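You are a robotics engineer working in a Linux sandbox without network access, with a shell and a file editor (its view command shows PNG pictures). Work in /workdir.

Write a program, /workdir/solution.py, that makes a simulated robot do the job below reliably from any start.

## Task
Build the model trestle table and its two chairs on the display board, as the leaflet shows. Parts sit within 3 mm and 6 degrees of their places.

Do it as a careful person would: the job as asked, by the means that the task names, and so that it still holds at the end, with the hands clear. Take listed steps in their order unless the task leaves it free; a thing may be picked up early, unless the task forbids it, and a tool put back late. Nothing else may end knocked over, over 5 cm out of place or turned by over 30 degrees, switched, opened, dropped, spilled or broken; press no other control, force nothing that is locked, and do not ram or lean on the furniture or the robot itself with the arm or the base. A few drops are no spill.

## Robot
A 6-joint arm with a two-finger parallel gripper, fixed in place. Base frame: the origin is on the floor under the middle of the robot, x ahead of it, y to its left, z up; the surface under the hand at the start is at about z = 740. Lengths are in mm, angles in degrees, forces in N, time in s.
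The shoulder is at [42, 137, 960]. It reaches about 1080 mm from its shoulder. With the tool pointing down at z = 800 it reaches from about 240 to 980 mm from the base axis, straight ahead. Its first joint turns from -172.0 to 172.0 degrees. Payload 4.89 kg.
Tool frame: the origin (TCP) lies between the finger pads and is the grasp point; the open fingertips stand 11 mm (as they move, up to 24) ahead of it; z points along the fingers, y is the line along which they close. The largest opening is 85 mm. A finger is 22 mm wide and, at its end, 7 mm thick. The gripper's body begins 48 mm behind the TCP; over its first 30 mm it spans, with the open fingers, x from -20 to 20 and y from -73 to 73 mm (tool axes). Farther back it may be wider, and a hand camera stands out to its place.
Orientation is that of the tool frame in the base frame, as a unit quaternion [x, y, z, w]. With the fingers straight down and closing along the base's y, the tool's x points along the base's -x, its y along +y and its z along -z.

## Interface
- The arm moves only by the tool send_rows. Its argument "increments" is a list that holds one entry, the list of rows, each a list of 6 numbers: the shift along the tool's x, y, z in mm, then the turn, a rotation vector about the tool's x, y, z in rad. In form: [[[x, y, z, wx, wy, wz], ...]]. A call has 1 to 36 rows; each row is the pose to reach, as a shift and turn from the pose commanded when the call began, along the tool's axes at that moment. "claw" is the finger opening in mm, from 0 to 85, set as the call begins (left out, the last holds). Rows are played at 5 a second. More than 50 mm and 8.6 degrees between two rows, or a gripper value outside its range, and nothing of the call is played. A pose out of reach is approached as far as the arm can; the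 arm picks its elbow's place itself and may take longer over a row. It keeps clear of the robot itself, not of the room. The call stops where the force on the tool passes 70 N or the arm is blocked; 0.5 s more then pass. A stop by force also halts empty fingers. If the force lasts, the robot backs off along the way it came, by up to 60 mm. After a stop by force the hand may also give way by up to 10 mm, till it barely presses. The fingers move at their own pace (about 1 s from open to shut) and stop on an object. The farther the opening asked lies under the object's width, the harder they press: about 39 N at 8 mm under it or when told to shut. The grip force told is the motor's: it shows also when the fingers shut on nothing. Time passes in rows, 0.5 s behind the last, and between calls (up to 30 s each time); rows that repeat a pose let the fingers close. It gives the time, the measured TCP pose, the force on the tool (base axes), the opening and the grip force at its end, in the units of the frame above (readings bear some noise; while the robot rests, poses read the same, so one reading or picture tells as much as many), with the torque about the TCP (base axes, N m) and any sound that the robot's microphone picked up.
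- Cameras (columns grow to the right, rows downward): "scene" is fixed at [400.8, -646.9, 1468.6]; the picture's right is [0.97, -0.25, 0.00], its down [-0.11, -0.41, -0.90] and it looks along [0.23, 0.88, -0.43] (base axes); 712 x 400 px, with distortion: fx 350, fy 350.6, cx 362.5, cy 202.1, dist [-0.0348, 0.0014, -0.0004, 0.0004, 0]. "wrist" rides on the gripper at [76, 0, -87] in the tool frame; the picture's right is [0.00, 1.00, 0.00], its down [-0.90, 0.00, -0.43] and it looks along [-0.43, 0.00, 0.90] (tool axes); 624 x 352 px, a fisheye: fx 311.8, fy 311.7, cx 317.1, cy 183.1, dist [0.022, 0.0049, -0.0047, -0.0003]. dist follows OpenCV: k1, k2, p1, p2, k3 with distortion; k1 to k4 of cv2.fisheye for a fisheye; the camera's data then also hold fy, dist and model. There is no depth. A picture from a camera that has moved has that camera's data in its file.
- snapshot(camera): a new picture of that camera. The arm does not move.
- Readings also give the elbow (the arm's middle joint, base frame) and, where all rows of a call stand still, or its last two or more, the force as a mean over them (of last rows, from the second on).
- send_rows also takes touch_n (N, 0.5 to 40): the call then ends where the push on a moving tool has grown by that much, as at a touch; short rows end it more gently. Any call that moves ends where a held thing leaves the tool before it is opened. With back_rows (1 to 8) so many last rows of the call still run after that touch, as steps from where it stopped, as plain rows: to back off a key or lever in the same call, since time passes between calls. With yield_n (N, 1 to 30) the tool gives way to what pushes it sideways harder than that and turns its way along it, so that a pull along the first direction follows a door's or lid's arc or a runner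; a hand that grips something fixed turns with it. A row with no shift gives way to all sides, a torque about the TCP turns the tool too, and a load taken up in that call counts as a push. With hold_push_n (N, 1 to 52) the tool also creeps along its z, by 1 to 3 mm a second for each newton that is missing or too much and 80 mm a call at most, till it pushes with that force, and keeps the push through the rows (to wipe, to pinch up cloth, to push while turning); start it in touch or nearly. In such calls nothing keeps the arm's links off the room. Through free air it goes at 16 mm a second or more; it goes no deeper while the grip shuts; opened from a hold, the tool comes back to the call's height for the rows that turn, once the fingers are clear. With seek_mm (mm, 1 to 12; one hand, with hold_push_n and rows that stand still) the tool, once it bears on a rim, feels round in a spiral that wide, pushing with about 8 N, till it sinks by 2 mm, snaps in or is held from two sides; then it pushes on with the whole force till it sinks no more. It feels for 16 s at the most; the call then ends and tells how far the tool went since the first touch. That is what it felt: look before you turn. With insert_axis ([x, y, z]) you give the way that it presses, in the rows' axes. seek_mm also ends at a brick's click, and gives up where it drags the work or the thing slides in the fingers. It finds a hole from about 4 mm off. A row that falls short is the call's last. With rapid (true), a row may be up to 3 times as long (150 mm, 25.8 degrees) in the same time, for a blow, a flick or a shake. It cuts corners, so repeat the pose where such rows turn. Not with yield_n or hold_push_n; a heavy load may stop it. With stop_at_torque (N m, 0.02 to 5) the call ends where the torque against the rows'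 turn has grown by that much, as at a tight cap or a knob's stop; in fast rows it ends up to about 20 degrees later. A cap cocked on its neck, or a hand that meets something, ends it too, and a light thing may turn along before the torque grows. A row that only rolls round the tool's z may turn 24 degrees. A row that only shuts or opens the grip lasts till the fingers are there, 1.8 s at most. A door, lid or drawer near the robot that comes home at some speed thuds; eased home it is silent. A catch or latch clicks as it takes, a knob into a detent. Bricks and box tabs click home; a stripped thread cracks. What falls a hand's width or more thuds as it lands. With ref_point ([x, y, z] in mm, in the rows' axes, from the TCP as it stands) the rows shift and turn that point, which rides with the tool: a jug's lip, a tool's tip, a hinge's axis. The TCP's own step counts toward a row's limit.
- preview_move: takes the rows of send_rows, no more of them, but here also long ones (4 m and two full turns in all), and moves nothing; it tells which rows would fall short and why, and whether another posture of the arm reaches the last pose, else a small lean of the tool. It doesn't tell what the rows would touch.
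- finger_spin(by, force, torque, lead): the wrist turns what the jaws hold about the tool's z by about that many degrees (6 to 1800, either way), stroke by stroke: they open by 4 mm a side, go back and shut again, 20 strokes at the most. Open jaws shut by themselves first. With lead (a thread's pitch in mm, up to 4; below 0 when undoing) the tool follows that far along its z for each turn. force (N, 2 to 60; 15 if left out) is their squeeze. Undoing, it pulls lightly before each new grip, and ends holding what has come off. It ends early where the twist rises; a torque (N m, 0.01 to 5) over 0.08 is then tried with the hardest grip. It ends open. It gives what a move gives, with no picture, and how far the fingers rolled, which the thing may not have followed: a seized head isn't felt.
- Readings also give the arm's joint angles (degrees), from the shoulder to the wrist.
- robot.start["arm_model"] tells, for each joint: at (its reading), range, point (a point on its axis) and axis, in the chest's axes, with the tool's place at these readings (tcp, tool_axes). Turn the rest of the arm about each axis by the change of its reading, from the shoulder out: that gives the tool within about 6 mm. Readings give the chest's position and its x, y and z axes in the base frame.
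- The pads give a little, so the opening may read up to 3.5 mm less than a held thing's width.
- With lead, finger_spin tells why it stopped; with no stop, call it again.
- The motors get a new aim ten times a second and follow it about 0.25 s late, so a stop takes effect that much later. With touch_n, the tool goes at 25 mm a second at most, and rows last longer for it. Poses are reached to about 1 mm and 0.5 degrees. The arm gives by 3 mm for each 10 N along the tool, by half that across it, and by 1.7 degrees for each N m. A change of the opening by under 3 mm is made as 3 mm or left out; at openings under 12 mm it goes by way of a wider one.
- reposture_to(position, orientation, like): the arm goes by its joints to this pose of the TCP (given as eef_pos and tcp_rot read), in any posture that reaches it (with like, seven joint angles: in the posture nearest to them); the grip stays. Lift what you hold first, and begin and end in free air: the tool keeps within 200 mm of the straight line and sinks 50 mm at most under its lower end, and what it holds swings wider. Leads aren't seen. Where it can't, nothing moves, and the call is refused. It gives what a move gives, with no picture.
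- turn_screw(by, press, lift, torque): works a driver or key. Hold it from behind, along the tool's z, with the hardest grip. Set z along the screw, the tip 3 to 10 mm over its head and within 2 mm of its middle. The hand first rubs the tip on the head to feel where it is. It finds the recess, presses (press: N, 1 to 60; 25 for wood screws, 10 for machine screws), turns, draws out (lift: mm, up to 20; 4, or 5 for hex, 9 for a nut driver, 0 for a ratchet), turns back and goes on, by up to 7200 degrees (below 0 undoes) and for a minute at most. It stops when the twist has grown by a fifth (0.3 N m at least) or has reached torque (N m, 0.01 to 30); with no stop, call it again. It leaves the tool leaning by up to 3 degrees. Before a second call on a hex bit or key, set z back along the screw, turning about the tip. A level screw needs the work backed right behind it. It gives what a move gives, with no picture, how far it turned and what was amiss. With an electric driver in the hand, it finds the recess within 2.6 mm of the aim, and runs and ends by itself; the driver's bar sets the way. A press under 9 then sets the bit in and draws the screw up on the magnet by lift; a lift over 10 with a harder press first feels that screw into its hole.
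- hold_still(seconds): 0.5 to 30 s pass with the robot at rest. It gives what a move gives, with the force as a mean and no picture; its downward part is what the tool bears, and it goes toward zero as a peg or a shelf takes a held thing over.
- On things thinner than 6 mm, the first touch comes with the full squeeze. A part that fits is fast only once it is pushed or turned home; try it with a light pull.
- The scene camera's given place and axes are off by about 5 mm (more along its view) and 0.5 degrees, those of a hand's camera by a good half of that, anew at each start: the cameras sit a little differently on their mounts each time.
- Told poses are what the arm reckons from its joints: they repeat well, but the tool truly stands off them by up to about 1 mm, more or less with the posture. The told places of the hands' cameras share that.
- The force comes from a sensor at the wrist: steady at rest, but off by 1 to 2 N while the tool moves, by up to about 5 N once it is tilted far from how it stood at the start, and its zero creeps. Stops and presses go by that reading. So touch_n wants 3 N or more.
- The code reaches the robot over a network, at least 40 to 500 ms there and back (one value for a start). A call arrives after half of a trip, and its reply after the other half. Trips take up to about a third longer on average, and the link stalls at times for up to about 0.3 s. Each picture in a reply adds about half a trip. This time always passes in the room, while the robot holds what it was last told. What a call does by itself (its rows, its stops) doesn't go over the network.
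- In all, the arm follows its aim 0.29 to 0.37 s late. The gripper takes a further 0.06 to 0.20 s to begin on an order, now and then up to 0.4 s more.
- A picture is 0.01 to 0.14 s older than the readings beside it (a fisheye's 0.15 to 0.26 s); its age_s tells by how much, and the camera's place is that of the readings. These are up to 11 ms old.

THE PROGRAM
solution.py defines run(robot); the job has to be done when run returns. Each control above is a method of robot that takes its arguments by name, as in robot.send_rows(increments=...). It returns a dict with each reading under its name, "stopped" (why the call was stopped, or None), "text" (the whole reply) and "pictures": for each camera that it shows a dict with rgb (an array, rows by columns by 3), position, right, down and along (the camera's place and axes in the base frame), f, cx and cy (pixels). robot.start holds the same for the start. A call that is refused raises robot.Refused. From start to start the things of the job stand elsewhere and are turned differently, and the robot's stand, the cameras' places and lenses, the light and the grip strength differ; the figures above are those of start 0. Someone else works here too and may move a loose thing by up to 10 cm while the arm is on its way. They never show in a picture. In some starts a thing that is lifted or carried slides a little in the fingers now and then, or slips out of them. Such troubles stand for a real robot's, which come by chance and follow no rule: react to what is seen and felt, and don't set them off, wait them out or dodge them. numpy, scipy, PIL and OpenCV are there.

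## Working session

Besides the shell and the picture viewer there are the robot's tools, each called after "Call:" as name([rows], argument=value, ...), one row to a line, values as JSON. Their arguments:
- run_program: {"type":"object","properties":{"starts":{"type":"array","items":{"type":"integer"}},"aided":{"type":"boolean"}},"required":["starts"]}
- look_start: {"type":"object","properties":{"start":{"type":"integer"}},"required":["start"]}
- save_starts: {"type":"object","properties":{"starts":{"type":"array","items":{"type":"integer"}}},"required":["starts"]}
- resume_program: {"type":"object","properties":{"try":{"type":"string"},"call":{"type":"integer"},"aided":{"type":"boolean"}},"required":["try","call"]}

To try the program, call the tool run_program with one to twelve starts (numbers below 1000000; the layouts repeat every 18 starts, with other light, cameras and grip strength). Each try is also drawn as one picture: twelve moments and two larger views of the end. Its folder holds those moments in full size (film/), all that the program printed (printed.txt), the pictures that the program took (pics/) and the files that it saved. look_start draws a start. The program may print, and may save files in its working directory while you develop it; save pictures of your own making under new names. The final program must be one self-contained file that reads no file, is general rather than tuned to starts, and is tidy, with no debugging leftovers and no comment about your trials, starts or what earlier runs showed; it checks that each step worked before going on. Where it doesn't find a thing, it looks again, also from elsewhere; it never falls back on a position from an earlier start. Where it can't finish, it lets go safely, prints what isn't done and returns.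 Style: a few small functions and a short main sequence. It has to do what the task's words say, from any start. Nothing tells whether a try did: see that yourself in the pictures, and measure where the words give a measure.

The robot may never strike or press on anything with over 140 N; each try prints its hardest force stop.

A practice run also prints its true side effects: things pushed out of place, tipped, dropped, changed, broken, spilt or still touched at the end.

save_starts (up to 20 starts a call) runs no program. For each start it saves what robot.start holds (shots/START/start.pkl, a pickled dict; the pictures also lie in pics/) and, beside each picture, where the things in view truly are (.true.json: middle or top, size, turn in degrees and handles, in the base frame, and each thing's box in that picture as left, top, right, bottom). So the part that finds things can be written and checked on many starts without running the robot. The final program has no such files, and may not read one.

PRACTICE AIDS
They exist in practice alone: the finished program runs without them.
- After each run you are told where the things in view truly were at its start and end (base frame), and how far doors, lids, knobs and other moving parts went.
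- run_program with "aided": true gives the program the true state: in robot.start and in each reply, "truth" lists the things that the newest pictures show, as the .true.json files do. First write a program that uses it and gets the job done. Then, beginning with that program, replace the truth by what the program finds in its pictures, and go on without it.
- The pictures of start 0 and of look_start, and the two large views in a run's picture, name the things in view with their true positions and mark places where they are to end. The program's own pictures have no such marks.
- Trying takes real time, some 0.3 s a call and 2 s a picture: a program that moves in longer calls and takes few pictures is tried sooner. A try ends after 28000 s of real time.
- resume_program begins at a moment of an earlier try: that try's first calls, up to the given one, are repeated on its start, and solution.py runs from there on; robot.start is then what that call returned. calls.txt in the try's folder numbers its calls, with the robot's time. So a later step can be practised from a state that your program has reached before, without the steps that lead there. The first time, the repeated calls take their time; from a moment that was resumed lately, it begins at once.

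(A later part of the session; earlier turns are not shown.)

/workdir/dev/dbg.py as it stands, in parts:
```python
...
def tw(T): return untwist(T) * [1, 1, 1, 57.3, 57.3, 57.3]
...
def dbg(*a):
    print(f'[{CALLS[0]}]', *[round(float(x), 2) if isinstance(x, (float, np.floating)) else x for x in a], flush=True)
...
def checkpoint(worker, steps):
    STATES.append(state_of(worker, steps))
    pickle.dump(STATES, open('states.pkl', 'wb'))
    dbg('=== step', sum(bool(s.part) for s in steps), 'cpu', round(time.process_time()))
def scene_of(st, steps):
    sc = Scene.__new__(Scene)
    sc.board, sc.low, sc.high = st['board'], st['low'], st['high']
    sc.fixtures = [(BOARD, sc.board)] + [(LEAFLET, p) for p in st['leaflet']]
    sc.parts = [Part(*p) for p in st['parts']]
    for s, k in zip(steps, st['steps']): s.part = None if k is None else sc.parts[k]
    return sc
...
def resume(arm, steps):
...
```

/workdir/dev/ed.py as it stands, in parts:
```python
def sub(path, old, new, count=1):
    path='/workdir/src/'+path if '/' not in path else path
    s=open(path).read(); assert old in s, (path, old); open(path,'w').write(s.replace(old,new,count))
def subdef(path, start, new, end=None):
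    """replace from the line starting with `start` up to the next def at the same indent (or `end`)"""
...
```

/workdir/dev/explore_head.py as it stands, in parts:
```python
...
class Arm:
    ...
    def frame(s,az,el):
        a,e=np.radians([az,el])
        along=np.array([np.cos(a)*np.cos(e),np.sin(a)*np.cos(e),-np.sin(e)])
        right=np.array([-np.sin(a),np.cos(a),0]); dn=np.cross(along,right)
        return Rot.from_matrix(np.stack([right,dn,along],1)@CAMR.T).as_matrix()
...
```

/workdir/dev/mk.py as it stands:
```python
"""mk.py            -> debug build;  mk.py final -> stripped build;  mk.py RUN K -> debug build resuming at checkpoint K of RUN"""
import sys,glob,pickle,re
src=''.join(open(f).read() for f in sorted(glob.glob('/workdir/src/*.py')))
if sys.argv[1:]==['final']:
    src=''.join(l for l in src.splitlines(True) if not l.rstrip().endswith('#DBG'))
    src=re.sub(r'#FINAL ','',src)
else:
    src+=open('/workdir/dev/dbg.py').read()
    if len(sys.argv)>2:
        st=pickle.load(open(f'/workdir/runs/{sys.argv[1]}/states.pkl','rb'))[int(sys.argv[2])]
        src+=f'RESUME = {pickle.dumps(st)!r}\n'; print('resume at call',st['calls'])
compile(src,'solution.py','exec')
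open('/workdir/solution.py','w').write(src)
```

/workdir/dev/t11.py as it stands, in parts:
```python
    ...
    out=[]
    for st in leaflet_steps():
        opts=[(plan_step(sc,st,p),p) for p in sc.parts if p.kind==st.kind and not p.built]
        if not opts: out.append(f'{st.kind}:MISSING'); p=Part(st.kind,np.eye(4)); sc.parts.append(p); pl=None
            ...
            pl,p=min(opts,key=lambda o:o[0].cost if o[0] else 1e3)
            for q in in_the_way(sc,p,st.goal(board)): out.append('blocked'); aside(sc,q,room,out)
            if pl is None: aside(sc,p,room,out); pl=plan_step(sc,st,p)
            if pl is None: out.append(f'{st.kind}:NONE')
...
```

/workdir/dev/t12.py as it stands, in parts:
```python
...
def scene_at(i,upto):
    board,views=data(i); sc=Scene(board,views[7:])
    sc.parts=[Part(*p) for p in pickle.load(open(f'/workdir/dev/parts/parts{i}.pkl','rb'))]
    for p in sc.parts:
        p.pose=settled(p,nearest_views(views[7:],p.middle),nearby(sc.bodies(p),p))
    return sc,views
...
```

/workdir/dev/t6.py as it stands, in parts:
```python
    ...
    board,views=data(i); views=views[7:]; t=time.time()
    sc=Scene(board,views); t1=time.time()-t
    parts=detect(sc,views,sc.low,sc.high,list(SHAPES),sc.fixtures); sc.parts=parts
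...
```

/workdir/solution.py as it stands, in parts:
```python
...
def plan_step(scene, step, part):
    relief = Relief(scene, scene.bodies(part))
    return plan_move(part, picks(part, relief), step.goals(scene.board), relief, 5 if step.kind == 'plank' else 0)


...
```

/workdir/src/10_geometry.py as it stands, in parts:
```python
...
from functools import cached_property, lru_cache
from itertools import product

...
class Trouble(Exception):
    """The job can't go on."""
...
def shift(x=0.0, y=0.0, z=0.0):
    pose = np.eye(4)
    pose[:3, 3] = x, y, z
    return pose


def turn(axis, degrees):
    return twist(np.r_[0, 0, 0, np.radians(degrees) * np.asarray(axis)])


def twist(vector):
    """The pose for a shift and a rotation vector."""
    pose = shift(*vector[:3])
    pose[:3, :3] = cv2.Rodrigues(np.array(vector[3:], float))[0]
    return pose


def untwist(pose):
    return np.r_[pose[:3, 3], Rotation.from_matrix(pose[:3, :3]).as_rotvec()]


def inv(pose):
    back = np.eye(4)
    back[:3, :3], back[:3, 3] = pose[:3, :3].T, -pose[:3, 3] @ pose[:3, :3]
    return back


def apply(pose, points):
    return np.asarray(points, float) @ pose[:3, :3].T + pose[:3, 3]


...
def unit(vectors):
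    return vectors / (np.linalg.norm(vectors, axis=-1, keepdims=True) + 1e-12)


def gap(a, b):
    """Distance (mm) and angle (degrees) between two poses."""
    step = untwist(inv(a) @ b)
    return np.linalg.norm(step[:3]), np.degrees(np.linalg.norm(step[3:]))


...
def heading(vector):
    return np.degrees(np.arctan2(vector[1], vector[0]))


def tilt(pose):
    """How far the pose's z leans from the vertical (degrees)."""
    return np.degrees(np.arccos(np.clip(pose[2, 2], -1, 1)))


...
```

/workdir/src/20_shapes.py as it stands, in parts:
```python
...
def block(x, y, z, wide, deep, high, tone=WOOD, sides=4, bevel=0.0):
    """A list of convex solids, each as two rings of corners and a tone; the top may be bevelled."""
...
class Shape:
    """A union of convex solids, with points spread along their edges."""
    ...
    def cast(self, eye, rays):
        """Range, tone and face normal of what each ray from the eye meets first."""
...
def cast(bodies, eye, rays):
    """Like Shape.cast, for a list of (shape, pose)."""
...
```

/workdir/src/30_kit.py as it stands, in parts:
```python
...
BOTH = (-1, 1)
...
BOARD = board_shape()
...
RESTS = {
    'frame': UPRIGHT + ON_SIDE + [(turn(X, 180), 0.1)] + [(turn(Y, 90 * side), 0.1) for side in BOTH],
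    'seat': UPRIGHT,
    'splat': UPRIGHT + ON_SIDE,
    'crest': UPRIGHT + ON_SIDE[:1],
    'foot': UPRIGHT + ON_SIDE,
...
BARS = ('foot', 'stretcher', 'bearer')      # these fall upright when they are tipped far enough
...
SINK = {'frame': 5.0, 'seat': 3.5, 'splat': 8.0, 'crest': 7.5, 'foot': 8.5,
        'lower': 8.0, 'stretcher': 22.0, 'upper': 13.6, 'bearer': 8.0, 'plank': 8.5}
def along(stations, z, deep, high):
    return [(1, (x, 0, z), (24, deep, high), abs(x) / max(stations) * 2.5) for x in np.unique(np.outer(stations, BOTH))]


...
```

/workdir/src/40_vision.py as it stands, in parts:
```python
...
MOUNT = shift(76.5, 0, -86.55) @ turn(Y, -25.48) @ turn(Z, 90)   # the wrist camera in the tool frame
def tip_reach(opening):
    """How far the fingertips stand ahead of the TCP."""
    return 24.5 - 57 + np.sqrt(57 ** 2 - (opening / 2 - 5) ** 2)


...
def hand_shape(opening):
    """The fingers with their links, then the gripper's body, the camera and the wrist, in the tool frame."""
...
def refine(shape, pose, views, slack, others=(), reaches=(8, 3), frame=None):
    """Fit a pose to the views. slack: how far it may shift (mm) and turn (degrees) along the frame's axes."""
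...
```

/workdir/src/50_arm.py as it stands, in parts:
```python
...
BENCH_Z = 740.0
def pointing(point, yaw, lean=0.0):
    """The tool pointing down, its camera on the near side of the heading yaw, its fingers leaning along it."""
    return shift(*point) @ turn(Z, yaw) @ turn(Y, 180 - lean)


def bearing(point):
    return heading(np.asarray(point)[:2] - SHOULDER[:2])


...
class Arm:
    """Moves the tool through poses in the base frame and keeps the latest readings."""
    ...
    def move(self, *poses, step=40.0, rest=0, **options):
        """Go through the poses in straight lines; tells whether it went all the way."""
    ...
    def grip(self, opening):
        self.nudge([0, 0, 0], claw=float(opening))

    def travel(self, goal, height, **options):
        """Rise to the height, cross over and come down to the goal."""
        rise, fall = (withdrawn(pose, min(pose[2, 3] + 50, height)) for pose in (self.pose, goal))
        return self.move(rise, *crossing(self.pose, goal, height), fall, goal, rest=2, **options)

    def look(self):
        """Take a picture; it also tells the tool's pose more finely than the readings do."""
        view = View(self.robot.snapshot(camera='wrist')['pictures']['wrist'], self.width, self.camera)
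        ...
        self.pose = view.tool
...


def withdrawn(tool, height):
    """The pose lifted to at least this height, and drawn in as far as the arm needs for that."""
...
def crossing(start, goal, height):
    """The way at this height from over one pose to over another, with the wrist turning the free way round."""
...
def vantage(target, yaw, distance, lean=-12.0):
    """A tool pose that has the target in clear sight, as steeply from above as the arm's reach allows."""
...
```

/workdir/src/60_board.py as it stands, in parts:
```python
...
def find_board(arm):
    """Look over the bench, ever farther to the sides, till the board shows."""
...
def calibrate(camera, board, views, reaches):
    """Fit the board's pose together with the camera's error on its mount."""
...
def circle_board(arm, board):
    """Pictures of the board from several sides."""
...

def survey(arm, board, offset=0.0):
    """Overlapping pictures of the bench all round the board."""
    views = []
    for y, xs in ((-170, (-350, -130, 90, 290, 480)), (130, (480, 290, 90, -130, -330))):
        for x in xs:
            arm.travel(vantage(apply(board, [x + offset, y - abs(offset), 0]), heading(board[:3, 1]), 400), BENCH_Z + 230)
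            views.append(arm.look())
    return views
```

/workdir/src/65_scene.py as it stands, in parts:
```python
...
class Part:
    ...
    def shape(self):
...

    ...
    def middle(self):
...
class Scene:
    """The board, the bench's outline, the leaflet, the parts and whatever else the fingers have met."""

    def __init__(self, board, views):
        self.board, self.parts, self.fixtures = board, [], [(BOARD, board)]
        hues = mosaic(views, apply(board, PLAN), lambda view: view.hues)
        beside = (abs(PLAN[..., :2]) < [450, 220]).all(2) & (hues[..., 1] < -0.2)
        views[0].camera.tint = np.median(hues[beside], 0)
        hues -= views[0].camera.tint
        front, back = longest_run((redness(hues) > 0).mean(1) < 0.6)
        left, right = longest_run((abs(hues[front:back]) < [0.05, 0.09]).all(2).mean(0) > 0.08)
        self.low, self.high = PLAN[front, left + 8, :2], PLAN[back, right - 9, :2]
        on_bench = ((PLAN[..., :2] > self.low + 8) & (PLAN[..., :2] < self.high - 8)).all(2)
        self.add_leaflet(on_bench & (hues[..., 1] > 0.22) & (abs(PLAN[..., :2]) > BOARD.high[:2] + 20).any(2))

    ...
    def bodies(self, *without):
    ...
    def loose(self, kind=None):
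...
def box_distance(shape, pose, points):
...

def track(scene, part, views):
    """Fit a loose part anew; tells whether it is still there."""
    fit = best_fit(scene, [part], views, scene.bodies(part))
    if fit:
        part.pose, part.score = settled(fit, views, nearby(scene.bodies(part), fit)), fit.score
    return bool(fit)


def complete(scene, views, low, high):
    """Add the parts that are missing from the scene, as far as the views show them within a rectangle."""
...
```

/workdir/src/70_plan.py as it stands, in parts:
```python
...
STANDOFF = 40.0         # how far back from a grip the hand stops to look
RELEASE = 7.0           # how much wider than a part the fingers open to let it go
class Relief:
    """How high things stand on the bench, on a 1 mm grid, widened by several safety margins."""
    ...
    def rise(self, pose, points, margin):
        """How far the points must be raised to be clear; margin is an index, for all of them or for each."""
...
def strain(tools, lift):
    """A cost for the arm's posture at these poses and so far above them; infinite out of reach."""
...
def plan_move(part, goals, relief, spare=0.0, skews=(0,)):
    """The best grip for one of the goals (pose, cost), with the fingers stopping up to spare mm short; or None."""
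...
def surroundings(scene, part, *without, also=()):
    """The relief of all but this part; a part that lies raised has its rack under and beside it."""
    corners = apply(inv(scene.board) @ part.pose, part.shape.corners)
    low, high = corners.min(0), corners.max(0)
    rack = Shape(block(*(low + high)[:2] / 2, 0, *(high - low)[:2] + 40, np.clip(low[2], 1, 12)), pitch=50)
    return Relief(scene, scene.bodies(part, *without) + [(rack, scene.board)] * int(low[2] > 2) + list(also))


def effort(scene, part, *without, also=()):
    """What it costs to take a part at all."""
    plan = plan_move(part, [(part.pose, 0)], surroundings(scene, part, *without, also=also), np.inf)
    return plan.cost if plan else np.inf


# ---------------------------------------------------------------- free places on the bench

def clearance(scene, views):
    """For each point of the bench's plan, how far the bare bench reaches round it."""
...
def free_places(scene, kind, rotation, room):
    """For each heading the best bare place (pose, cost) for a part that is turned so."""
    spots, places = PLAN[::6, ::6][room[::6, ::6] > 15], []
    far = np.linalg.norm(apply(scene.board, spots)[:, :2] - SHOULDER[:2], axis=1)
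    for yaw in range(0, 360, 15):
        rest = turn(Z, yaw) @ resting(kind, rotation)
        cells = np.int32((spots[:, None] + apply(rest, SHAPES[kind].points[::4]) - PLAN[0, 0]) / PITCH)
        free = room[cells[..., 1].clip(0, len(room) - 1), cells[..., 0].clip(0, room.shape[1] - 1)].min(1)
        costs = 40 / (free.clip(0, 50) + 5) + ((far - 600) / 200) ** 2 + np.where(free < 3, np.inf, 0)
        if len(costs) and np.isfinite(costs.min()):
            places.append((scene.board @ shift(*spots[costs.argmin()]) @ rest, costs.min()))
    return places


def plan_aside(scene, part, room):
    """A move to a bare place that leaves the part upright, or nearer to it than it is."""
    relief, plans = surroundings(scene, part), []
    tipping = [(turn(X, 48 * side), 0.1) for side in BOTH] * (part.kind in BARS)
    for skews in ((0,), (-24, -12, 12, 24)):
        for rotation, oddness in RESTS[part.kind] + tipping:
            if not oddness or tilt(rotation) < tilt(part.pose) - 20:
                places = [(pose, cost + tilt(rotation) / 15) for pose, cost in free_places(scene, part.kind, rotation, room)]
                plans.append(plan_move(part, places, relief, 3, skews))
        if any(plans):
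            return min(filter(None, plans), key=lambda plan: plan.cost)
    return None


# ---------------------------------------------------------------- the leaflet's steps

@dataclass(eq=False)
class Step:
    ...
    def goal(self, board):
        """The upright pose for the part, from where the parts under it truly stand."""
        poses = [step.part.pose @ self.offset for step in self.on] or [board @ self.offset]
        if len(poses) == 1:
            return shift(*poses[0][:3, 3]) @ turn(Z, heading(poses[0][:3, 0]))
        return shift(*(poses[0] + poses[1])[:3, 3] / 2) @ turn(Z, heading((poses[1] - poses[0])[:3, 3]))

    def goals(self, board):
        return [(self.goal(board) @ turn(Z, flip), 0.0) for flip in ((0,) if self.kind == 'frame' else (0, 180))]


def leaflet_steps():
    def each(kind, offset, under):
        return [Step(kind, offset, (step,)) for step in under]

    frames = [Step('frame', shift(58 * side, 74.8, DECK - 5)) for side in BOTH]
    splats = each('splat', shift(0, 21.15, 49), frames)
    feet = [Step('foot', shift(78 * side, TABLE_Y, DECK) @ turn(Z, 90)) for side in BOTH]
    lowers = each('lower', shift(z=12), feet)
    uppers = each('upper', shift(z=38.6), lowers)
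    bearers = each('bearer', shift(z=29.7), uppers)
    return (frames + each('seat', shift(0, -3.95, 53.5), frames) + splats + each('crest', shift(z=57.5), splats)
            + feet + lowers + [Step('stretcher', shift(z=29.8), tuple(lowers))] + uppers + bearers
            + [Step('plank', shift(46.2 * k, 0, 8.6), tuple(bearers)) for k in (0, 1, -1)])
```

```bash
cd /workdir && python - <<'EOF'
import sys; sys.path.insert(0,'/workdir/dev')
from ed import *
sub('30_kit.py',"abs(x) / max(stations) * 2.5)","abs(x) / 20)")
sub('70_plan.py',"for yaw in range(0, 360, 15):","for yaw in range(0, 360, 30):")
subdef('70_plan.py','def plan_aside','''def plan_aside(scene, part, room):
    """A move to a bare place from which the part is easy to build in, or at least lies nearer to upright."""
    def sequel(pose):
        plan = plan_step(scene, replace(part, pose=pose), part)
        return plan.cost if plan else 20 + tilt(pose) / 10

    choices = [[(pose, cost + sequel(pose)) for pose, cost in free_places(scene, part.kind, rotation, room)]
               for rotation, oddness in RESTS[part.kind] if not oddness or 45 < tilt(rotation) < tilt(part.pose) + 20]
    if part.kind in BARS and tilt(part.pose) > 45:
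        choices += [[(pose, cost + 8) for pose, cost in free_places(scene, part.kind, turn(X, 48 * side), room)] for side in BOTH]
    relief = surroundings(scene, part)
    for skews in ((0,), (-24, -12, 12, 24)):
        plans = [plan for places in choices for plan in [plan_move(part, places, relief, 3, skews)] if plan]
        if plans:
            return min(plans, key=lambda plan: plan.cost)
    return None
''')
sub('70_plan.py','''def effort(scene''','''def plan_step(scene, part, *without):
    """The best move of a part to the next place for its kind; None if there is none."""
    step = next(step for step in scene.steps if step.kind == part.kind and not step.part)
    return plan_move(part, step.goals(scene.board), surroundings(scene, part, *without), 5 if part.kind == 'plank' else 0)


def effort(scene''')
sub('70_plan.py','''# ---------------------------------------------------------------- free places''','''def neighbours(scene, part, point):
    """The other loose parts round a point, nearest first."""
    distances = {other: box_distance(other.shape, other.pose, point) for other in scene.loose() if other is not part}
    return sorted((other for other in distances if distances[other] < 150), key=distances.get)


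def shut_in(scene, part, goal):
    """The loose parts that would be much harder to take once this part stands at its goal."""
    return [other for other in neighbours(scene, part, goal[:3, 3])
            if effort(scene, other, part, also=[(part.shape, goal)]) > effort(scene, other) + 4]


# ---------------------------------------------------------------- free places''')
sub('70_plan.py',"poses = [step.part.pose @ self.offset for step in self.on] or [board @ self.offset]",
 "poses = [(step.part.pose if step.part else step.goal(board)) @ self.offset for step in self.on] or [board @ self.offset]")
sub('65_scene.py',"def __init__(self, board, views):\n        self.board, self.parts, self.fixtures = board, [], [(BOARD, board)]",
 "def __init__(self, board, views, steps):\n        self.board, self.steps, self.parts, self.fixtures, self.bumps = board, steps, [], [(BOARD, board)], []")
sub('65_scene.py','''"""The board, the bench's outline, the leaflet, the parts and whatever else the fingers have met."""''',
 '''"""The board, the bench's outline, the leaflet and its steps, the parts, and what else the fingers have met."""''')
sub('70_plan.py',"scene.bodies(part, *without) + [(rack","scene.bodies(part, *without) + scene.bumps + [(rack")
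sub('dev/dbg.py',"    sc.parts = [Part","    sc.steps, sc.bumps = steps, []\n    sc.parts = [Part")
sub('dev/t12.py',"Scene(board,views[7:])","Scene(board,views[7:],leaflet_steps())")
sub('dev/t6.py',"Scene(board,views)","Scene(board,views,leaflet_steps())")
sub('dev/t11.py',"in leaflet_steps()","in sc.steps"); sub('dev/t11.py',"plan_step(sc,st,p)","plan_step(sc,p)",9); sub('dev/t11.py',"in_the_way","shut_in")
sub('dev/t11.py',"if pl is None: aside","if pl is None or pl.cost>10: aside")
sub('65_scene.py','''def track(scene''','''def offset(shape, a, b):
    """How far a shape's corners lie apart, at most, between two poses."""
    return np.linalg.norm(apply(a - b, shape.corners), axis=1).max()


def track(scene''')
sub('60_board.py','def survey(arm, board, offset=0.0)','def survey(arm, board, aside=0.0)')
sub('60_board.py','[x + offset, y - abs(offset), 0]','[x + aside, y - abs(aside), 0]')
EOF
cat > src/80_hands.py <<'EOF'


# ---------------------------------------------------------------- looking, taking and putting

FINGERTIP = Shape(block(0, 0, 0, 18, 6, 1), pitch=50)
TRIALS = ((0, 0), (0, 0), (1.3, 0), (-1.3, 0), (0, 1.2), (0, -1.2), (2.6, 0), (-2.6, 0))   # mm off the aim, to feel for a joint


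class Worker:
    """The arm at the bench, with what it knows of the scene and what it holds."""

    def __init__(self, arm, scene):
        self.arm, self.scene, self.surveys = arm, scene, 0
        self.held, self.grasp, self.bite = None, None, 0.0   # the part in the fingers, its pose in the tool frame, their opening

    def load(self):
        """Points of the hand and of what it holds, in the tool frame."""
        points = hand_shape(round(self.arm.width)).points
        return np.vstack([points, apply(self.grasp, self.held.shape.points)]) if self.held else points

    def go(self, goal, **options):
        """Travel to a pose, over everything that stands on the way."""
        relief, points = Relief(self.scene, self.scene.bodies(self.held)), self.load()
        hang = max(pose[2, 3] - apply(pose, points)[:, 2].min() for pose in (self.arm.pose, goal))
        for height in BENCH_Z + hang + np.arange(80, 330, 15):
            if all(relief.rise(pose, points, 3) < -12 for pose in crossing(self.arm.pose, goal, height)):
                break
        return self.arm.travel(goal, height, **options)

    # Looking

    def look_at_board(self):
        """A picture, with the arm's own small error taken out by means of the board in it."""
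        view = self.arm.look()
        if self.held:
            self.held.pose = view.tool @ self.grasp
        board, quality = refine(BOARD, self.scene.board, [view], (1, 1, 0.7, 0.1, 0.1, 0.2), self.scene.bodies()[1:], (4, 3),
                                shift(*view.tool[:3, 3]))
        view.fix = self.scene.board @ inv(board)
        dbg('fix', tw(inv(view.tool) @ view.fix @ view.tool), quality)  #DBG
        return view

    def views_of(self, part, distance):
        """Two pictures of a part's place from different sides, where least stands in the way."""
        others, options, views = self.scene.bodies(part), [], []
        relief, points = Relief(self.scene, others), apply(part.pose, part.shape.points[::5])
        for swing in (-60, 60, -90, 90, -30, 30):
            for farther in range(0, 200, 20):
                tool = vantage(part.middle, bearing(part.middle) + swing, distance + farther, -4)
                if relief.rise(tool, hand_shape(85).points, 3) < -10:
                    break
            eye = apply(tool, MOUNT[:3, 3])
            hidden = cast(others, eye, unit(points - eye))[0] < np.linalg.norm(points - eye, axis=1) - 1
            options.append((hidden.mean() + farther / 300 + abs(abs(swing) - 60) / 200, swing, tool))
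        pairs = [(a, b) for a, b in product(options, options) if b[1] - a[1] >= 90]
        for _, _, tool in min(pairs, key=lambda pair: pair[0][0] + pair[1][0]):
            self.go(tool, claw=85)
            views.append(self.arm.look())
        return views

    def inspect(self, part):
        """Measure a loose part from close by, and tell whether it is there; if not, search for it."""
        before = part.pose  #DBG
        if track(self.scene, part, self.views_of(part, max(210, 1.1 * np.linalg.norm(part.shape.high - part.shape.low)))):
            dbg('inspect', part.kind, tw(inv(before) @ part.pose), part.score, 'z', part.pose[2, 3] - BENCH_Z, 'tilt', tilt(part.pose))  #DBG
            return True
        print(f'the {part.kind} is not where it was seen')
        self.search(part)
        return False

    def search(self, part):
        """Forget a part, and look for it round about its last place."""
        part.pose = shift(z=BENCH_Z + 20 - part.middle[2]) @ part.pose
        views, centre = self.views_of(part, 340), apply(inv(self.scene.board), part.middle)[:2]
        self.scene.parts.remove(part)
        self.scene.bumps.clear()
        complete(self.scene, views, np.maximum(centre - 230, self.scene.low), np.minimum(centre + 230, self.scene.high))

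    def survey(self):
        """Pictures of the whole bench, each time from other places."""
        self.surveys += 1
        self.go(withdrawn(self.arm.pose, BENCH_Z + 230), claw=85)
        return survey(self.arm, self.scene.board, (0, 50, -50)[self.surveys % 3])

    def measure_held(self, view):
        """Fit the held part's pose in the fingers, where it may have slid; tells whether it shows there."""
        part, tool, others = self.held, view.fix @ view.tool, self.scene.bodies(self.held)
        pads = tool @ shift(z=tip_reach(self.bite) - 8)

        def slid(x, z, angle):
            guess = pads @ shift(x, 0, z) @ turn(Y, angle) @ inv(pads) @ tool @ self.grasp
            return refine(part.shape, guess, [view], (3, 0.3, 3, 0.5, 6, 0.5), others, (10, 5, 3), pads)

        pose, quality = refine(part.shape, tool @ self.grasp, [view], (1, 0.6, 0.12, 0.7, 1, 0.7), others, (6, 3), pads)
        fits = [slid(0, 0, 0)]
        dbg('held', tw(inv(tool) @ pose @ inv(self.grasp)), quality, 'loose', tw(inv(tool) @ fits[0][0] @ inv(self.grasp))[[0, 2, 4]], fits[0][1])  #DBG
        if max(quality, fits[0][1]) < 0.45:
            fits += [slid(*start) for start in product((-6, 0, 6), (0, 7), (-24, -12, 0, 12, 24))]
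        other, better = max(fits, key=lambda fit: fit[1])
        if better > quality + 0.06:
            pose, quality = other, better
            dbg('SLID', tw(inv(tool) @ pose @ inv(self.grasp)), quality)  #DBG
        self.grasp, part.pose = inv(tool) @ pose, pose
        return quality > 0.25

    def aim(self, step, plan):
        """Look, and tell the tool pose that puts the held part in its place; None if the part is lost."""
        view = self.look_at_board()
        if not self.holding() or not self.measure_held(view):
            return None
        for part in (under.part for under in step.on):
            pose, quality = refine(part.shape, part.pose, [view], (0.3, 0.3, 0.05, 0.05, 0.05, 0.4), self.scene.bodies(part), (4, 3))
            dbg('under', part.kind, tw(inv(view.tool) @ pose @ inv(part.pose) @ view.tool), quality)  #DBG
            if quality > 0.35:
                part.pose = pose
        return inv(view.fix) @ step.goal_near(self.scene.board, plan.goal) @ inv(self.grasp)

    def sits(self, step, part):
        """Whether a part that was let go sits in its place."""
        view = self.look_at_board()
        part.pose, quality = refine(part.shape, part.pose, [view], (0.7, 0.7, 0.7, 1, 1, 1), self.scene.bodies(part), (6, 3))
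        goal = step.goal_near(self.scene.board, part.pose)
        dbg('verify', tw(inv(goal) @ part.pose), quality, 'offset', offset(part.shape, goal, part.pose))  #DBG
        distance, angle = gap(goal, part.pose)
        if quality < 0.25 or distance > 2 or angle > 4 or offset(part.shape, goal, part.pose) > 3.5:
            return False
        part.pose = shift(*part.pose[:2, 3], goal[2, 3]) @ turn(Z, heading(part.pose[:3, 0]))
        return True

    # Handling

    def holding(self):
        return self.held is not None and self.arm.width > self.bite - 3.5

    def reach_in(self, part, plan):
        """Bring the open fingers round a part; tells whether it was still there and nothing was in the way."""
        arm, scene = self.arm, self.scene
        self.go(part.pose @ plan.approach @ shift(z=-STANDOFF), claw=plan.opening)
        pose, quality = refine(part.shape, part.pose, [arm.look()], (1.5, 1.5, 0.1, 0.1, 0.1, 1.5), scene.bodies(part), (6, 3))
        dbg('pregrasp', tw(inv(part.pose) @ pose), quality)  #DBG
        if quality < 0.4 * part.score or gap(pose, part.pose)[0] > 3:
            return False
        part.pose, tool = pose, pose @ plan.approach
        arm.move(tool, step=4, rest=1, touch_n=4)
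        dbg('down', tw(inv(tool) @ arm.pose), arm.force, arm.stopped)  #DBG
        if gap(arm.pose, tool)[0] < 2.5:
            return True
        print(f'the fingers met something beside the {part.kind}')
        if arm.stopped:
            scene.bumps += [(FINGERTIP, arm.pose @ shift(0, side * (plan.opening / 2 + 4), tip_reach(plan.opening))) for side in BOTH]
        arm.move(tool @ shift(z=-STANDOFF), step=10)
        return False

    def take(self, part, plan):
        """Grip a part and lift it; tells whether it is in the fingers."""
        arm = self.arm
        if not self.reach_in(part, plan):
            return False
        arm.grip(max(0, plan.width - 10))
        dbg('grip', plan.width, arm.width, arm.reply['gripper_force'], arm.force)  #DBG
        error = untwist(inv(arm.pose) @ part.pose @ plan.approach)
        self.held, self.grasp, self.bite = part, twist(error * [1, 0, 1, 0, 1, 0]) @ inv(plan.grip), plan.width
        if self.holding() and arm.width < plan.span + 3.5 and arm.move(withdrawn(arm.pose, arm.pose[2, 3] + 20), step=5):
            self.scene.bumps.clear()
            return True
        print(f'the {part.kind} was not gripped as planned')
        self.let_go(plan.opening)
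        return False

    def let_go(self, opening):
        """Open the fingers and draw them back."""
        self.arm.grip(min(85, opening))
        self.held.pose, self.held = self.arm.pose @ self.grasp, None
        self.arm.move(withdrawn(self.arm.pose @ shift(z=-STANDOFF), 0), step=10, rest=2)

    def set_down(self, plan, pose):
        """Stand the held part at a free place, or search for it if it has fallen from the fingers."""
        part, tool = self.held, pose @ inv(self.grasp)
        if self.holding() and self.go(shift(z=25) @ tool) and self.arm.move(shift(z=-3) @ tool, step=2.5, rest=1, touch_n=4):
            dbg('set down without a touch')  #DBG
        lost = not self.holding()
        dbg('set down', tw(inv(tool) @ self.arm.pose), self.arm.stopped, 'lost' if lost else '')  #DBG
        self.let_go(plan.span + RELEASE)
        if lost:
            print(f'the {part.kind} has slipped from the fingers')
            self.search(part)

    def lower(self, tool, sink, short):
        """Lower the held part into its joint by touch; tells whether it went down all the way."""
        arm, end = self.arm, shift(z=short - (1 if short else 2.5)) @ tool
        arm.move(shift(z=sink + 1.5) @ tool, end, step=1.5, rest=1, touch_n=5)
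        dbg('insert', 'err', tw(inv(tool) @ arm.pose), arm.force, arm.reply['ft_torque'], (arm.stopped or '')[:18], arm.reply.get('sound'))  #DBG
        if self.holding() and short + 1.5 < arm.pose[2, 3] - tool[2, 3] < sink - 3:
            arm.move(end, step=1, rest=1, touch_n=12)
            dbg('harder', 'err', tw(inv(tool) @ arm.pose), arm.force, arm.reply['ft_torque'], (arm.stopped or '')[:18], arm.reply.get('sound'))  #DBG
        return arm.pose[2, 3] - tool[2, 3] < short + 2

    def fit(self, step, plan):
        """Carry the held part over its place and work it into its joint; tells whether it is in."""
        arm, sink = self.arm, SINK[step.kind]
        if not self.go(shift(z=sink + 20) @ plan.goal @ inv(self.grasp)):
            return False
        tool = self.aim(step, plan)
        for x, y in TRIALS:
            if tool is None or not arm.move(shift(z=max(0, tool[2, 3] + sink + 2 - arm.pose[2, 3])) @ arm.pose,
                                            shift(z=sink + 5) @ tool, step=5, rest=2):
                return False
            tool = self.aim(step, plan)
            if tool is not None and self.lower(shift(*x * np.cross(Z, tool[:3, 1]) + y * tool[:3, 1]) @ tool, sink, plan.short):
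                tool = self.aim(step, plan)
                dbg('in?', tool is not None and offset(self.held.shape, arm.pose @ self.grasp, shift(z=plan.short) @ tool @ self.grasp))  #DBG
                if tool is not None and offset(self.held.shape, arm.pose @ self.grasp, shift(z=plan.short) @ tool @ self.grasp) < 3.5:
                    return True
        return False

    def press(self, part):
        """Push a plank down onto its dowels with the fingertips."""
        for side in BOTH:
            point = apply(part.pose, [78 * side, 0, part.shape.high[2] + tip_reach(14)])
            tool = min((pointing(point, heading(part.pose[:3, 0]) + turned) for turned in (0, 180)), key=lambda pose: strain(pose, 20))
            self.go(shift(z=15) @ tool, claw=14)
            self.arm.move(shift(z=-8) @ tool, step=1.5, rest=1, touch_n=4)
            dbg('pressed', tw(inv(tool) @ self.arm.pose))  #DBG
            self.arm.move(withdrawn(tool, tool[2, 3] + STANDOFF), step=10, rest=2)
EOF
cat > src/90_main.py <<'EOF'


# ---------------------------------------------------------------- the job

def set_up(arm, steps):
    """Find the board, calibrate the camera on it, and find the parts."""
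    board = find_board(arm)
    board = shift(*board[:2, 3], BENCH_Z) @ turn(Z, heading(board[:3, 0]))
    close = circle_board(arm, board)
    board = calibrate(arm.camera, board, close, (20, 10, 5, 3))
    wide = survey(arm, board)
    scene = Scene(calibrate(arm.camera, board, close + wide, (5, 3)), wide, steps)
    complete(scene, wide, scene.low, scene.high)
    return scene


def choose(worker, kind):
    """The loose part of this kind that is easiest to build in; the whole bench is searched anew if none is known."""
    scene = worker.scene
    for _ in range(3):
        if scene.loose(kind):
            plans = {part: plan_step(scene, part) for part in scene.loose(kind)}
            return min(plans, key=lambda part: plans[part].cost if plans[part] else np.inf)
        views, scene.parts = worker.survey(), [part for part in scene.parts if part.built]
        complete(scene, views, scene.low, scene.high)
    raise Trouble(f'no {kind} was found')


def set_aside(worker, part):
    """Move a part to a better place or, if it can't be gripped, the neighbour that is in the way."""
    scene = worker.scene
    room = clearance(scene, worker.survey())
    blockers = (other for other in neighbours(scene, part, part.middle) if effort(scene, part, other) < np.inf)
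    for mover in chain([part], blockers):
        if not worker.inspect(mover):
            return
        plan = plan_aside(scene, mover, room)
        if plan:
            dbg('aside', mover.kind, tw(plan.grip), plan.opening, plan.cost, 'to', apply(inv(scene.board), plan.goal[:3, 3]), tilt(plan.goal))  #DBG
            if worker.take(mover, plan):
                worker.set_down(plan, plan.goal)
            return
    print(f'no way was found to move the {part.kind} aside')


def place(worker, step, part, plan):
    """Take a part, fit it and let it go; tells whether it then sits in its place."""
    origin = part.pose
    dbg('plan', step.kind, tw(plan.grip), plan.width, plan.opening, plan.cost, plan.short)  #DBG
    if not worker.take(part, plan):
        return False
    if not worker.fit(step, plan):
        worker.set_down(plan, origin)
        return False
    worker.let_go(plan.width + RELEASE)
    part.pose = shift(z=-plan.short) @ part.pose
    if worker.sits(step, part):
        return True
    if plan.short:
        worker.press(part)
        return worker.sits(step, part)
    return False


def build(worker, step):
    """Do one step of the leaflet, with several attempts if need be."""
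    scene, detours = worker.scene, 0
    for _ in range(10):
        part = choose(worker, step.kind)
        hemmed = shut_in(scene, part, step.goal(scene.board)) if detours < 3 else []
        if hemmed:
            detours += 1
            set_aside(worker, hemmed[0])
        elif worker.inspect(part):
            plan = plan_step(scene, part)
            if plan is None or plan.cost > 10 + 5 * detours:
                detours += 1
                set_aside(worker, part)
            elif place(worker, step, part, plan):
                part.built, step.part = True, part
                return
    raise Trouble(f'the {step.kind} could not be fitted')


def run(robot):
    arm, steps = Arm(robot), leaflet_steps()
    worker = resume(arm, steps) or Worker(arm, set_up(arm, steps))  #DBG
    for step in steps:
        if step.part: continue  #DBG
        checkpoint(worker, steps)  #DBG
        build(worker, step)
    checkpoint(worker, steps)  #DBG
    arm.move(withdrawn(arm.pose, BENCH_Z + 300))
EOF
python - <<'EOF'
import sys; sys.path.insert(0,'/workdir/dev')
from ed import *
sub('10_geometry.py',"import product","import chain, product")
sub('70_plan.py','''def leaflet_steps''','''    def goal_near(self, board, pose):
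        """The goal that is turned the same way round as this pose."""
        return min((goal for goal, _ in self.goals(board)), key=lambda goal: gap(goal, pose)[1])


def leaflet_steps''')
sub('70_plan.py','''else (0, 180))]


    def goal_near''','''else (0, 180))]

    def goal_near''')
EOF
cd dev; export OMP_NUM_THREADS=1 OPENBLAS_NUM_THREADS=1; (python t11.py 2 4 5 6 > /tmp/a.txt 2>&1 & python t11.py 7 9 11 12 17 > /tmp/b.txt 2>&1; wait); cat /tmp/a.txt /tmp/b.txt | cut -c1-600; cd ..; python dev/mk.py 013_start13 15
```

```text
Traceback (most recent call last):
  File "/workdir/dev/t11.py", line 1, in <module>
    from t12 import *
  File "/workdir/dev/t12.py", line 1, in <module>
    from data import *
  File "/workdir/dev/data.py", line 1, in <module>
    from lib import *
  File "/workdir/dev/lib.py", line 6, in <module>
    exec(compile(open('/workdir/'+f).read(),f,'exec'))
    ~~~~^^^^^^^^^^^^^^^^^^^^^^^^^^^^^^^^^^^^^^^^^^^^^^
  File "src/80_hands.py", line 5, in <module>
    for f in sorted(os.path.relpath(q,'/workdir') for q in glob.glob('/workdir/src/*.py')):
                ^^^^^^^^^^^^^^^^^^^^^^^^^^^^^^^^^^^^^^^^^
  File "src/20_shapes.py", line 68, in __init__
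ValueError: axes don't match array
Traceback (most recent call last):
  File "/workdir/dev/t11.py", line 1, in <module>
    from t12 import *
  File "/workdir/dev/t12.py", line 1, in <module>
    from data import *
  File "/workdir/dev/data.py", line 1, in <module>
    from lib import *
  File "/workdir/dev/lib.py", line 6, in <module>
    exec(compile(open('/workdir/'+f).read(),f,'exec'))
    ~~~~^^^^^^^^^^^^^^^^^^^^^^^^^^^^^^^^^^^^^^^^^^^^^^
  File "src/80_hands.py", line 5, in <module>
    for f in sorted(os.path.relpath(q,'/workdir') for q in glob.glob('/workdir/src/*.py')):
                ^^^^^^^^^^^^^^^^^^^^^^^^^^^^^^^^^^^^^^^^^
  File "src/20_shapes.py", line 68, in __init__
ValueError: axes don't match array
resume at call 365
```

```bash
cd /workdir && sed -i 's/Shape(block(0, 0, 0, 18, 6, 1), pitch=50)/Shape(block(0, 0, 0, 18, 6, 1))/' src/80_hands.py && cd dev; export OMP_NUM_THREADS=1 OPENBLAS_NUM_THREADS=1; (python t11.py 2 4 5 6 > /tmp/a.txt 2>&1 & python t11.py 7 9 11 12 17 > /tmp/b.txt 2>&1; wait); cat /tmp/a.txt /tmp/b.txt | cut -c1-600 | tail -20; cd ..; python dev/mk.py 013_start13 15
```

```text
2 17 frame:c3.4 w55+14 lean20/20 x0 s0.0; blocked; ASIDE upper:c5.9 w59+14 lean0/0 x0 s0.0 to[-195. -170.] t0; upper:c3.6 w14+14 lean15/15 x-5 s0.0; bearer:c2.1 w16+14 lean10/0 x0 s0.0
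4 28 seat:c9.2 w43+14 lean30/30 x0 s0.0; blocked; ASIDE lower:c3.2 w14+14 lean5/5 x-1 s0.0 to[ 525. -185.] t0; upper:c1.7 w14+14 lean16/0 x0 s0.0; plank:c8.9 w44+14 lean0/0 x60 s4.1; ASIDE plank:c27.6 w44+14 lean25/25 x70 s0.0 to[165. 250.] t0; plank:c10.7 w44+14 lean0/0 x100 s4.1
5 25 frame:c4.5 w53+14 lean20/20 x-1 s0.0; seat:c3.4 w43+14 lean10/10 x0 s0.0; ASIDE bearer:c17.2 w9+14 lean0/42 x23 s1.9 to[270. -44.] t48
6 14 blocked; ASIDE upper:c7.6 w59+14 lean5/5 x0 s0.0 to[-180. -185.] t0; ASIDE upper:c12.8 w59+14 lean25/65 x0 s0.0 to[-210. -185.] t0
7 16 frame:c3.2 w53+14 lean10/10 x-2 s0.0; seat:c5.2 w35+14 lean20/20 x-8 s0.0; ASIDE upper:c17.2 w59+14 lean12/5 x0 s0.0 to[-135. -166.] t90; bearer:c1.8 w16+14 lean7/0 x0 s0.0
9 13 seat:c8.7 w35+14 lean35/35 x-16 s0.0; blocked; ASIDE crest:c4.5 w58+14 lean0/0 x0 s0.0 to[-150. -185.] t0; upper:c4.9 w14+14 lean25/25 x-10 s0.0; upper:c5.0 w59+14 lean15/15 x0 s0.0
11 17 blocked; ASIDE bearer:c5.3 w16+14 lean0/0 x0 s0.0 to[-390. -215.] t0; seat:c4.0 w35+14 lean10/10 x-4 s0.0
12 29 frame:c2.2 w55+14 lean10/10 x0 s0.0; crest:c4.8 w58+14 lean15/15 x0 s0.0; ASIDE bearer:c18.1 w9+14 lean10/43 x28 s2.0 to[-490. -152.] t48
17 12 ASIDE seat:c17.8 w43+21 lean45/45 x0 s0.0 to[ 525. -200.] t0
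resume at call 365
```

Call:
resume_program(try="013_start13", call=365)

```text
start 13: the program crashed; ended at 1703 s after 388 calls; force stops 0; side effects: none; picture: runs/014_start13/film.png
truly, at the start (base frame, mm): table foot middle [632.0, 190.0, 750.0], turned 137.0 degrees; lower arch middle [601.0, 254.0, 766.0], turned 140.0 degrees; upper arch middle [716.0, 463.0, 759.0], turned -144.0 degrees; table bearer middle [340.0, 360.0, 760.0], turned 32.0 degrees; chair frame middle [865.0, 155.0, 769.0], turned 37.0 degrees; chair splat middle [730.0, 370.0, 776.0], turned -50.0 degrees; crest rail middle [615.0, 71.0, 748.0], turned -139.0 degrees; leather seat middle [745.0, 166.0, 747.0], turned 44.0 degrees; table foot middle [459.0, 263.0, 750.0], turned -51.0 degrees; lower arch middle [723.0, 74.0, 766.0], turned -130.0 degrees; upper arch middle [844.0, 371.0, 759.0], turned -149.0 degrees; table bearer middle [381.0, 385.0, 760.0], turned 32.0 degrees; chair frame middle [724.0, 543.0, 769.0], turned 126.0 degrees; chair splat middle [792.0, 297.0, 776.0], turned -50.0 degrees; crest rail middle [917.0, 115.0, 748.0], turned 71.0 degrees; leather seat middle [555.0, 197.0, 747.0], turned 139.0 degrees
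truly, at the end (base frame, mm): table foot middle [539.0, 401.0, 764.0], turned 135.0 degrees; table bearer middle [430.0, 512.0, 844.0], turned -45.0 degrees; chair frame middle [519.0, 573.0, 777.0], turned -45.0 degrees; chair splat middle [535.0, 588.0, 830.0], turned -45.0 degrees; crest rail middle [535.0, 588.0, 864.0], turned -45.0 degrees; leather seat middle [598.0, 488.0, 809.0], turned -45.0 degrees; table bearer middle [541.0, 402.0, 844.0], turned -46.0 degrees; chair frame middle [601.0, 491.0, 777.0], turned -45.0 degrees; chair splat middle [616.0, 506.0, 830.0], turned -45.0 degrees; crest rail middle [616.0, 507.0, 864.0], turned 135.0 degrees; leather seat middle [516.0, 570.0, 809.0], turned 135.0 degrees; table plank middle [486.0, 457.0, 849.0], turned 135.0 degrees; table plank middle [238.0, 708.0, 756.0], turned -37.0 degrees; table plank middle [519.0, 490.0, 845.0], turned 135.0 degrees; long batten rest middle [212.0, 668.0, 746.0], turned -39.0 degrees; leaflet middle [517.0, 829.0, 873.0], turned -39.0 degrees
1 -0.16 -0.23 -0.    0.   -0.  ] 0.62
[736] held [-0.03  0.02  0.   -0.01  0.28  0.05] 0.67 loose [-0.1   0.18  0.58] 0.68
[736] under bearer [ 0.01  0.06 -0.    0.    0.   -0.06] 0.59
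[736] under bearer [-0. -0.  0.  0. -0. -0.] 0.0
[737] insert err [ 0.31  0.27 -9.38  0.02  0.32 -0.05] [-0.5  0.2 -0.1] [-0.03, -0.08, 0.03] stopped in row 7:  None
[739] fix [-0.07  0.03  0.53 -0.04 -0.01  0.04] 0.66
[739] held [-0.09  0.01  0.   -0.02  0.22  0.  ] 0.66 loose [-0.15  0.21  0.38] 0.68
[739] under bearer [ 0.01  0.02 -0.    0.    0.   -0.01] 0.52
[739] under bearer [-0. -0. -0. -0. -0. -0.] 0.0
[740] insert err [-0.01  1.05 -8.77 -0.12  0.32  0.14] [-0.2 -0.3 -0.3] [0.13, 0.07, -0.01] stopped in row 7:  None
[742] fix [ 0.17 -0.21 -0.03  0.    0.   -0.02] 0.62
[742] held [-0.02 -0.06  0.01  0.01 -0.24 -0.06] 0.65 loose [-0.04  0.53 -0.27] 0.68
[742] under bearer [ 0.03  0.18 -0.    0.   -0.   -0.16] 0.58
[742] under bearer [-0. -0. -0. -0. -0.  0.] 0.0
[743] insert err [-0.24  0.56 -9.61 -0.03  0.2   0.04] [ 0.4  0.3 -0.5] [-0.04, 0.13, 0.0] stopped in row 7:  None
[745] fix [ 0.2  -0.23 -0.17 -0.    0.01 -0.01] 0.62
[745] held [ 0.    0.02  0.01 -0.02  0.16  0.04] 0.66 loose [-0.04  0.3   0.32] 0.68
[745] under bearer [ 0.02 -0.03 -0.    0.    0.   -0.01] 0.59
[745] under bearer [-0. -0. -0. -0.  0.  0.] 0.0
[746] insert err [-0.23  0.05 -9.34 -0.05  0.37  0.11] [ 0.2 -0.5 -0.3] [0.08, 0.03, 0.0] stopped in row 8:  None
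[748] fix [ 0.31 -0.02  0.21 -0.02 -0.    0.04] 0.7
[748] held [ 0.04 -0.04  0.01  0.02 -0.23 -0.02] 0.66 loose [ 0.03  0.57 -0.24] 0.7
[748] under bearer [ 0.02  0.15  0.   -0.    0.    0.02] 0.59
[748] under bearer [-0. -0.  0.  0.  0.  0.] 0.0
[749] insert err [ 0.11  0.82 -8.75 -0.05  0.13  0.07] [ 0.1  0.3 -0.3] [-0.03, 0.03, 0.01] stopped in row 7:  None
[751] set down [ 0.03 -0.16 -1.67  0.03 -0.01 -0.11] stopped in row 13: the force on the tool changed by as much as was asked; the commanded pose now lies on the row's line, as far along as the tool got 
Traceback (most recent call last):
  File "solution.py", line 1510, in run
    build(worker, step)
    ~~~~~^^^^^^^^^^^^^^
  File "solution.py", line 1501, in build
    raise Trouble(f'the {step.kind} could not be fitted')
<run_path>.Trouble: the plank could not be fitted
```

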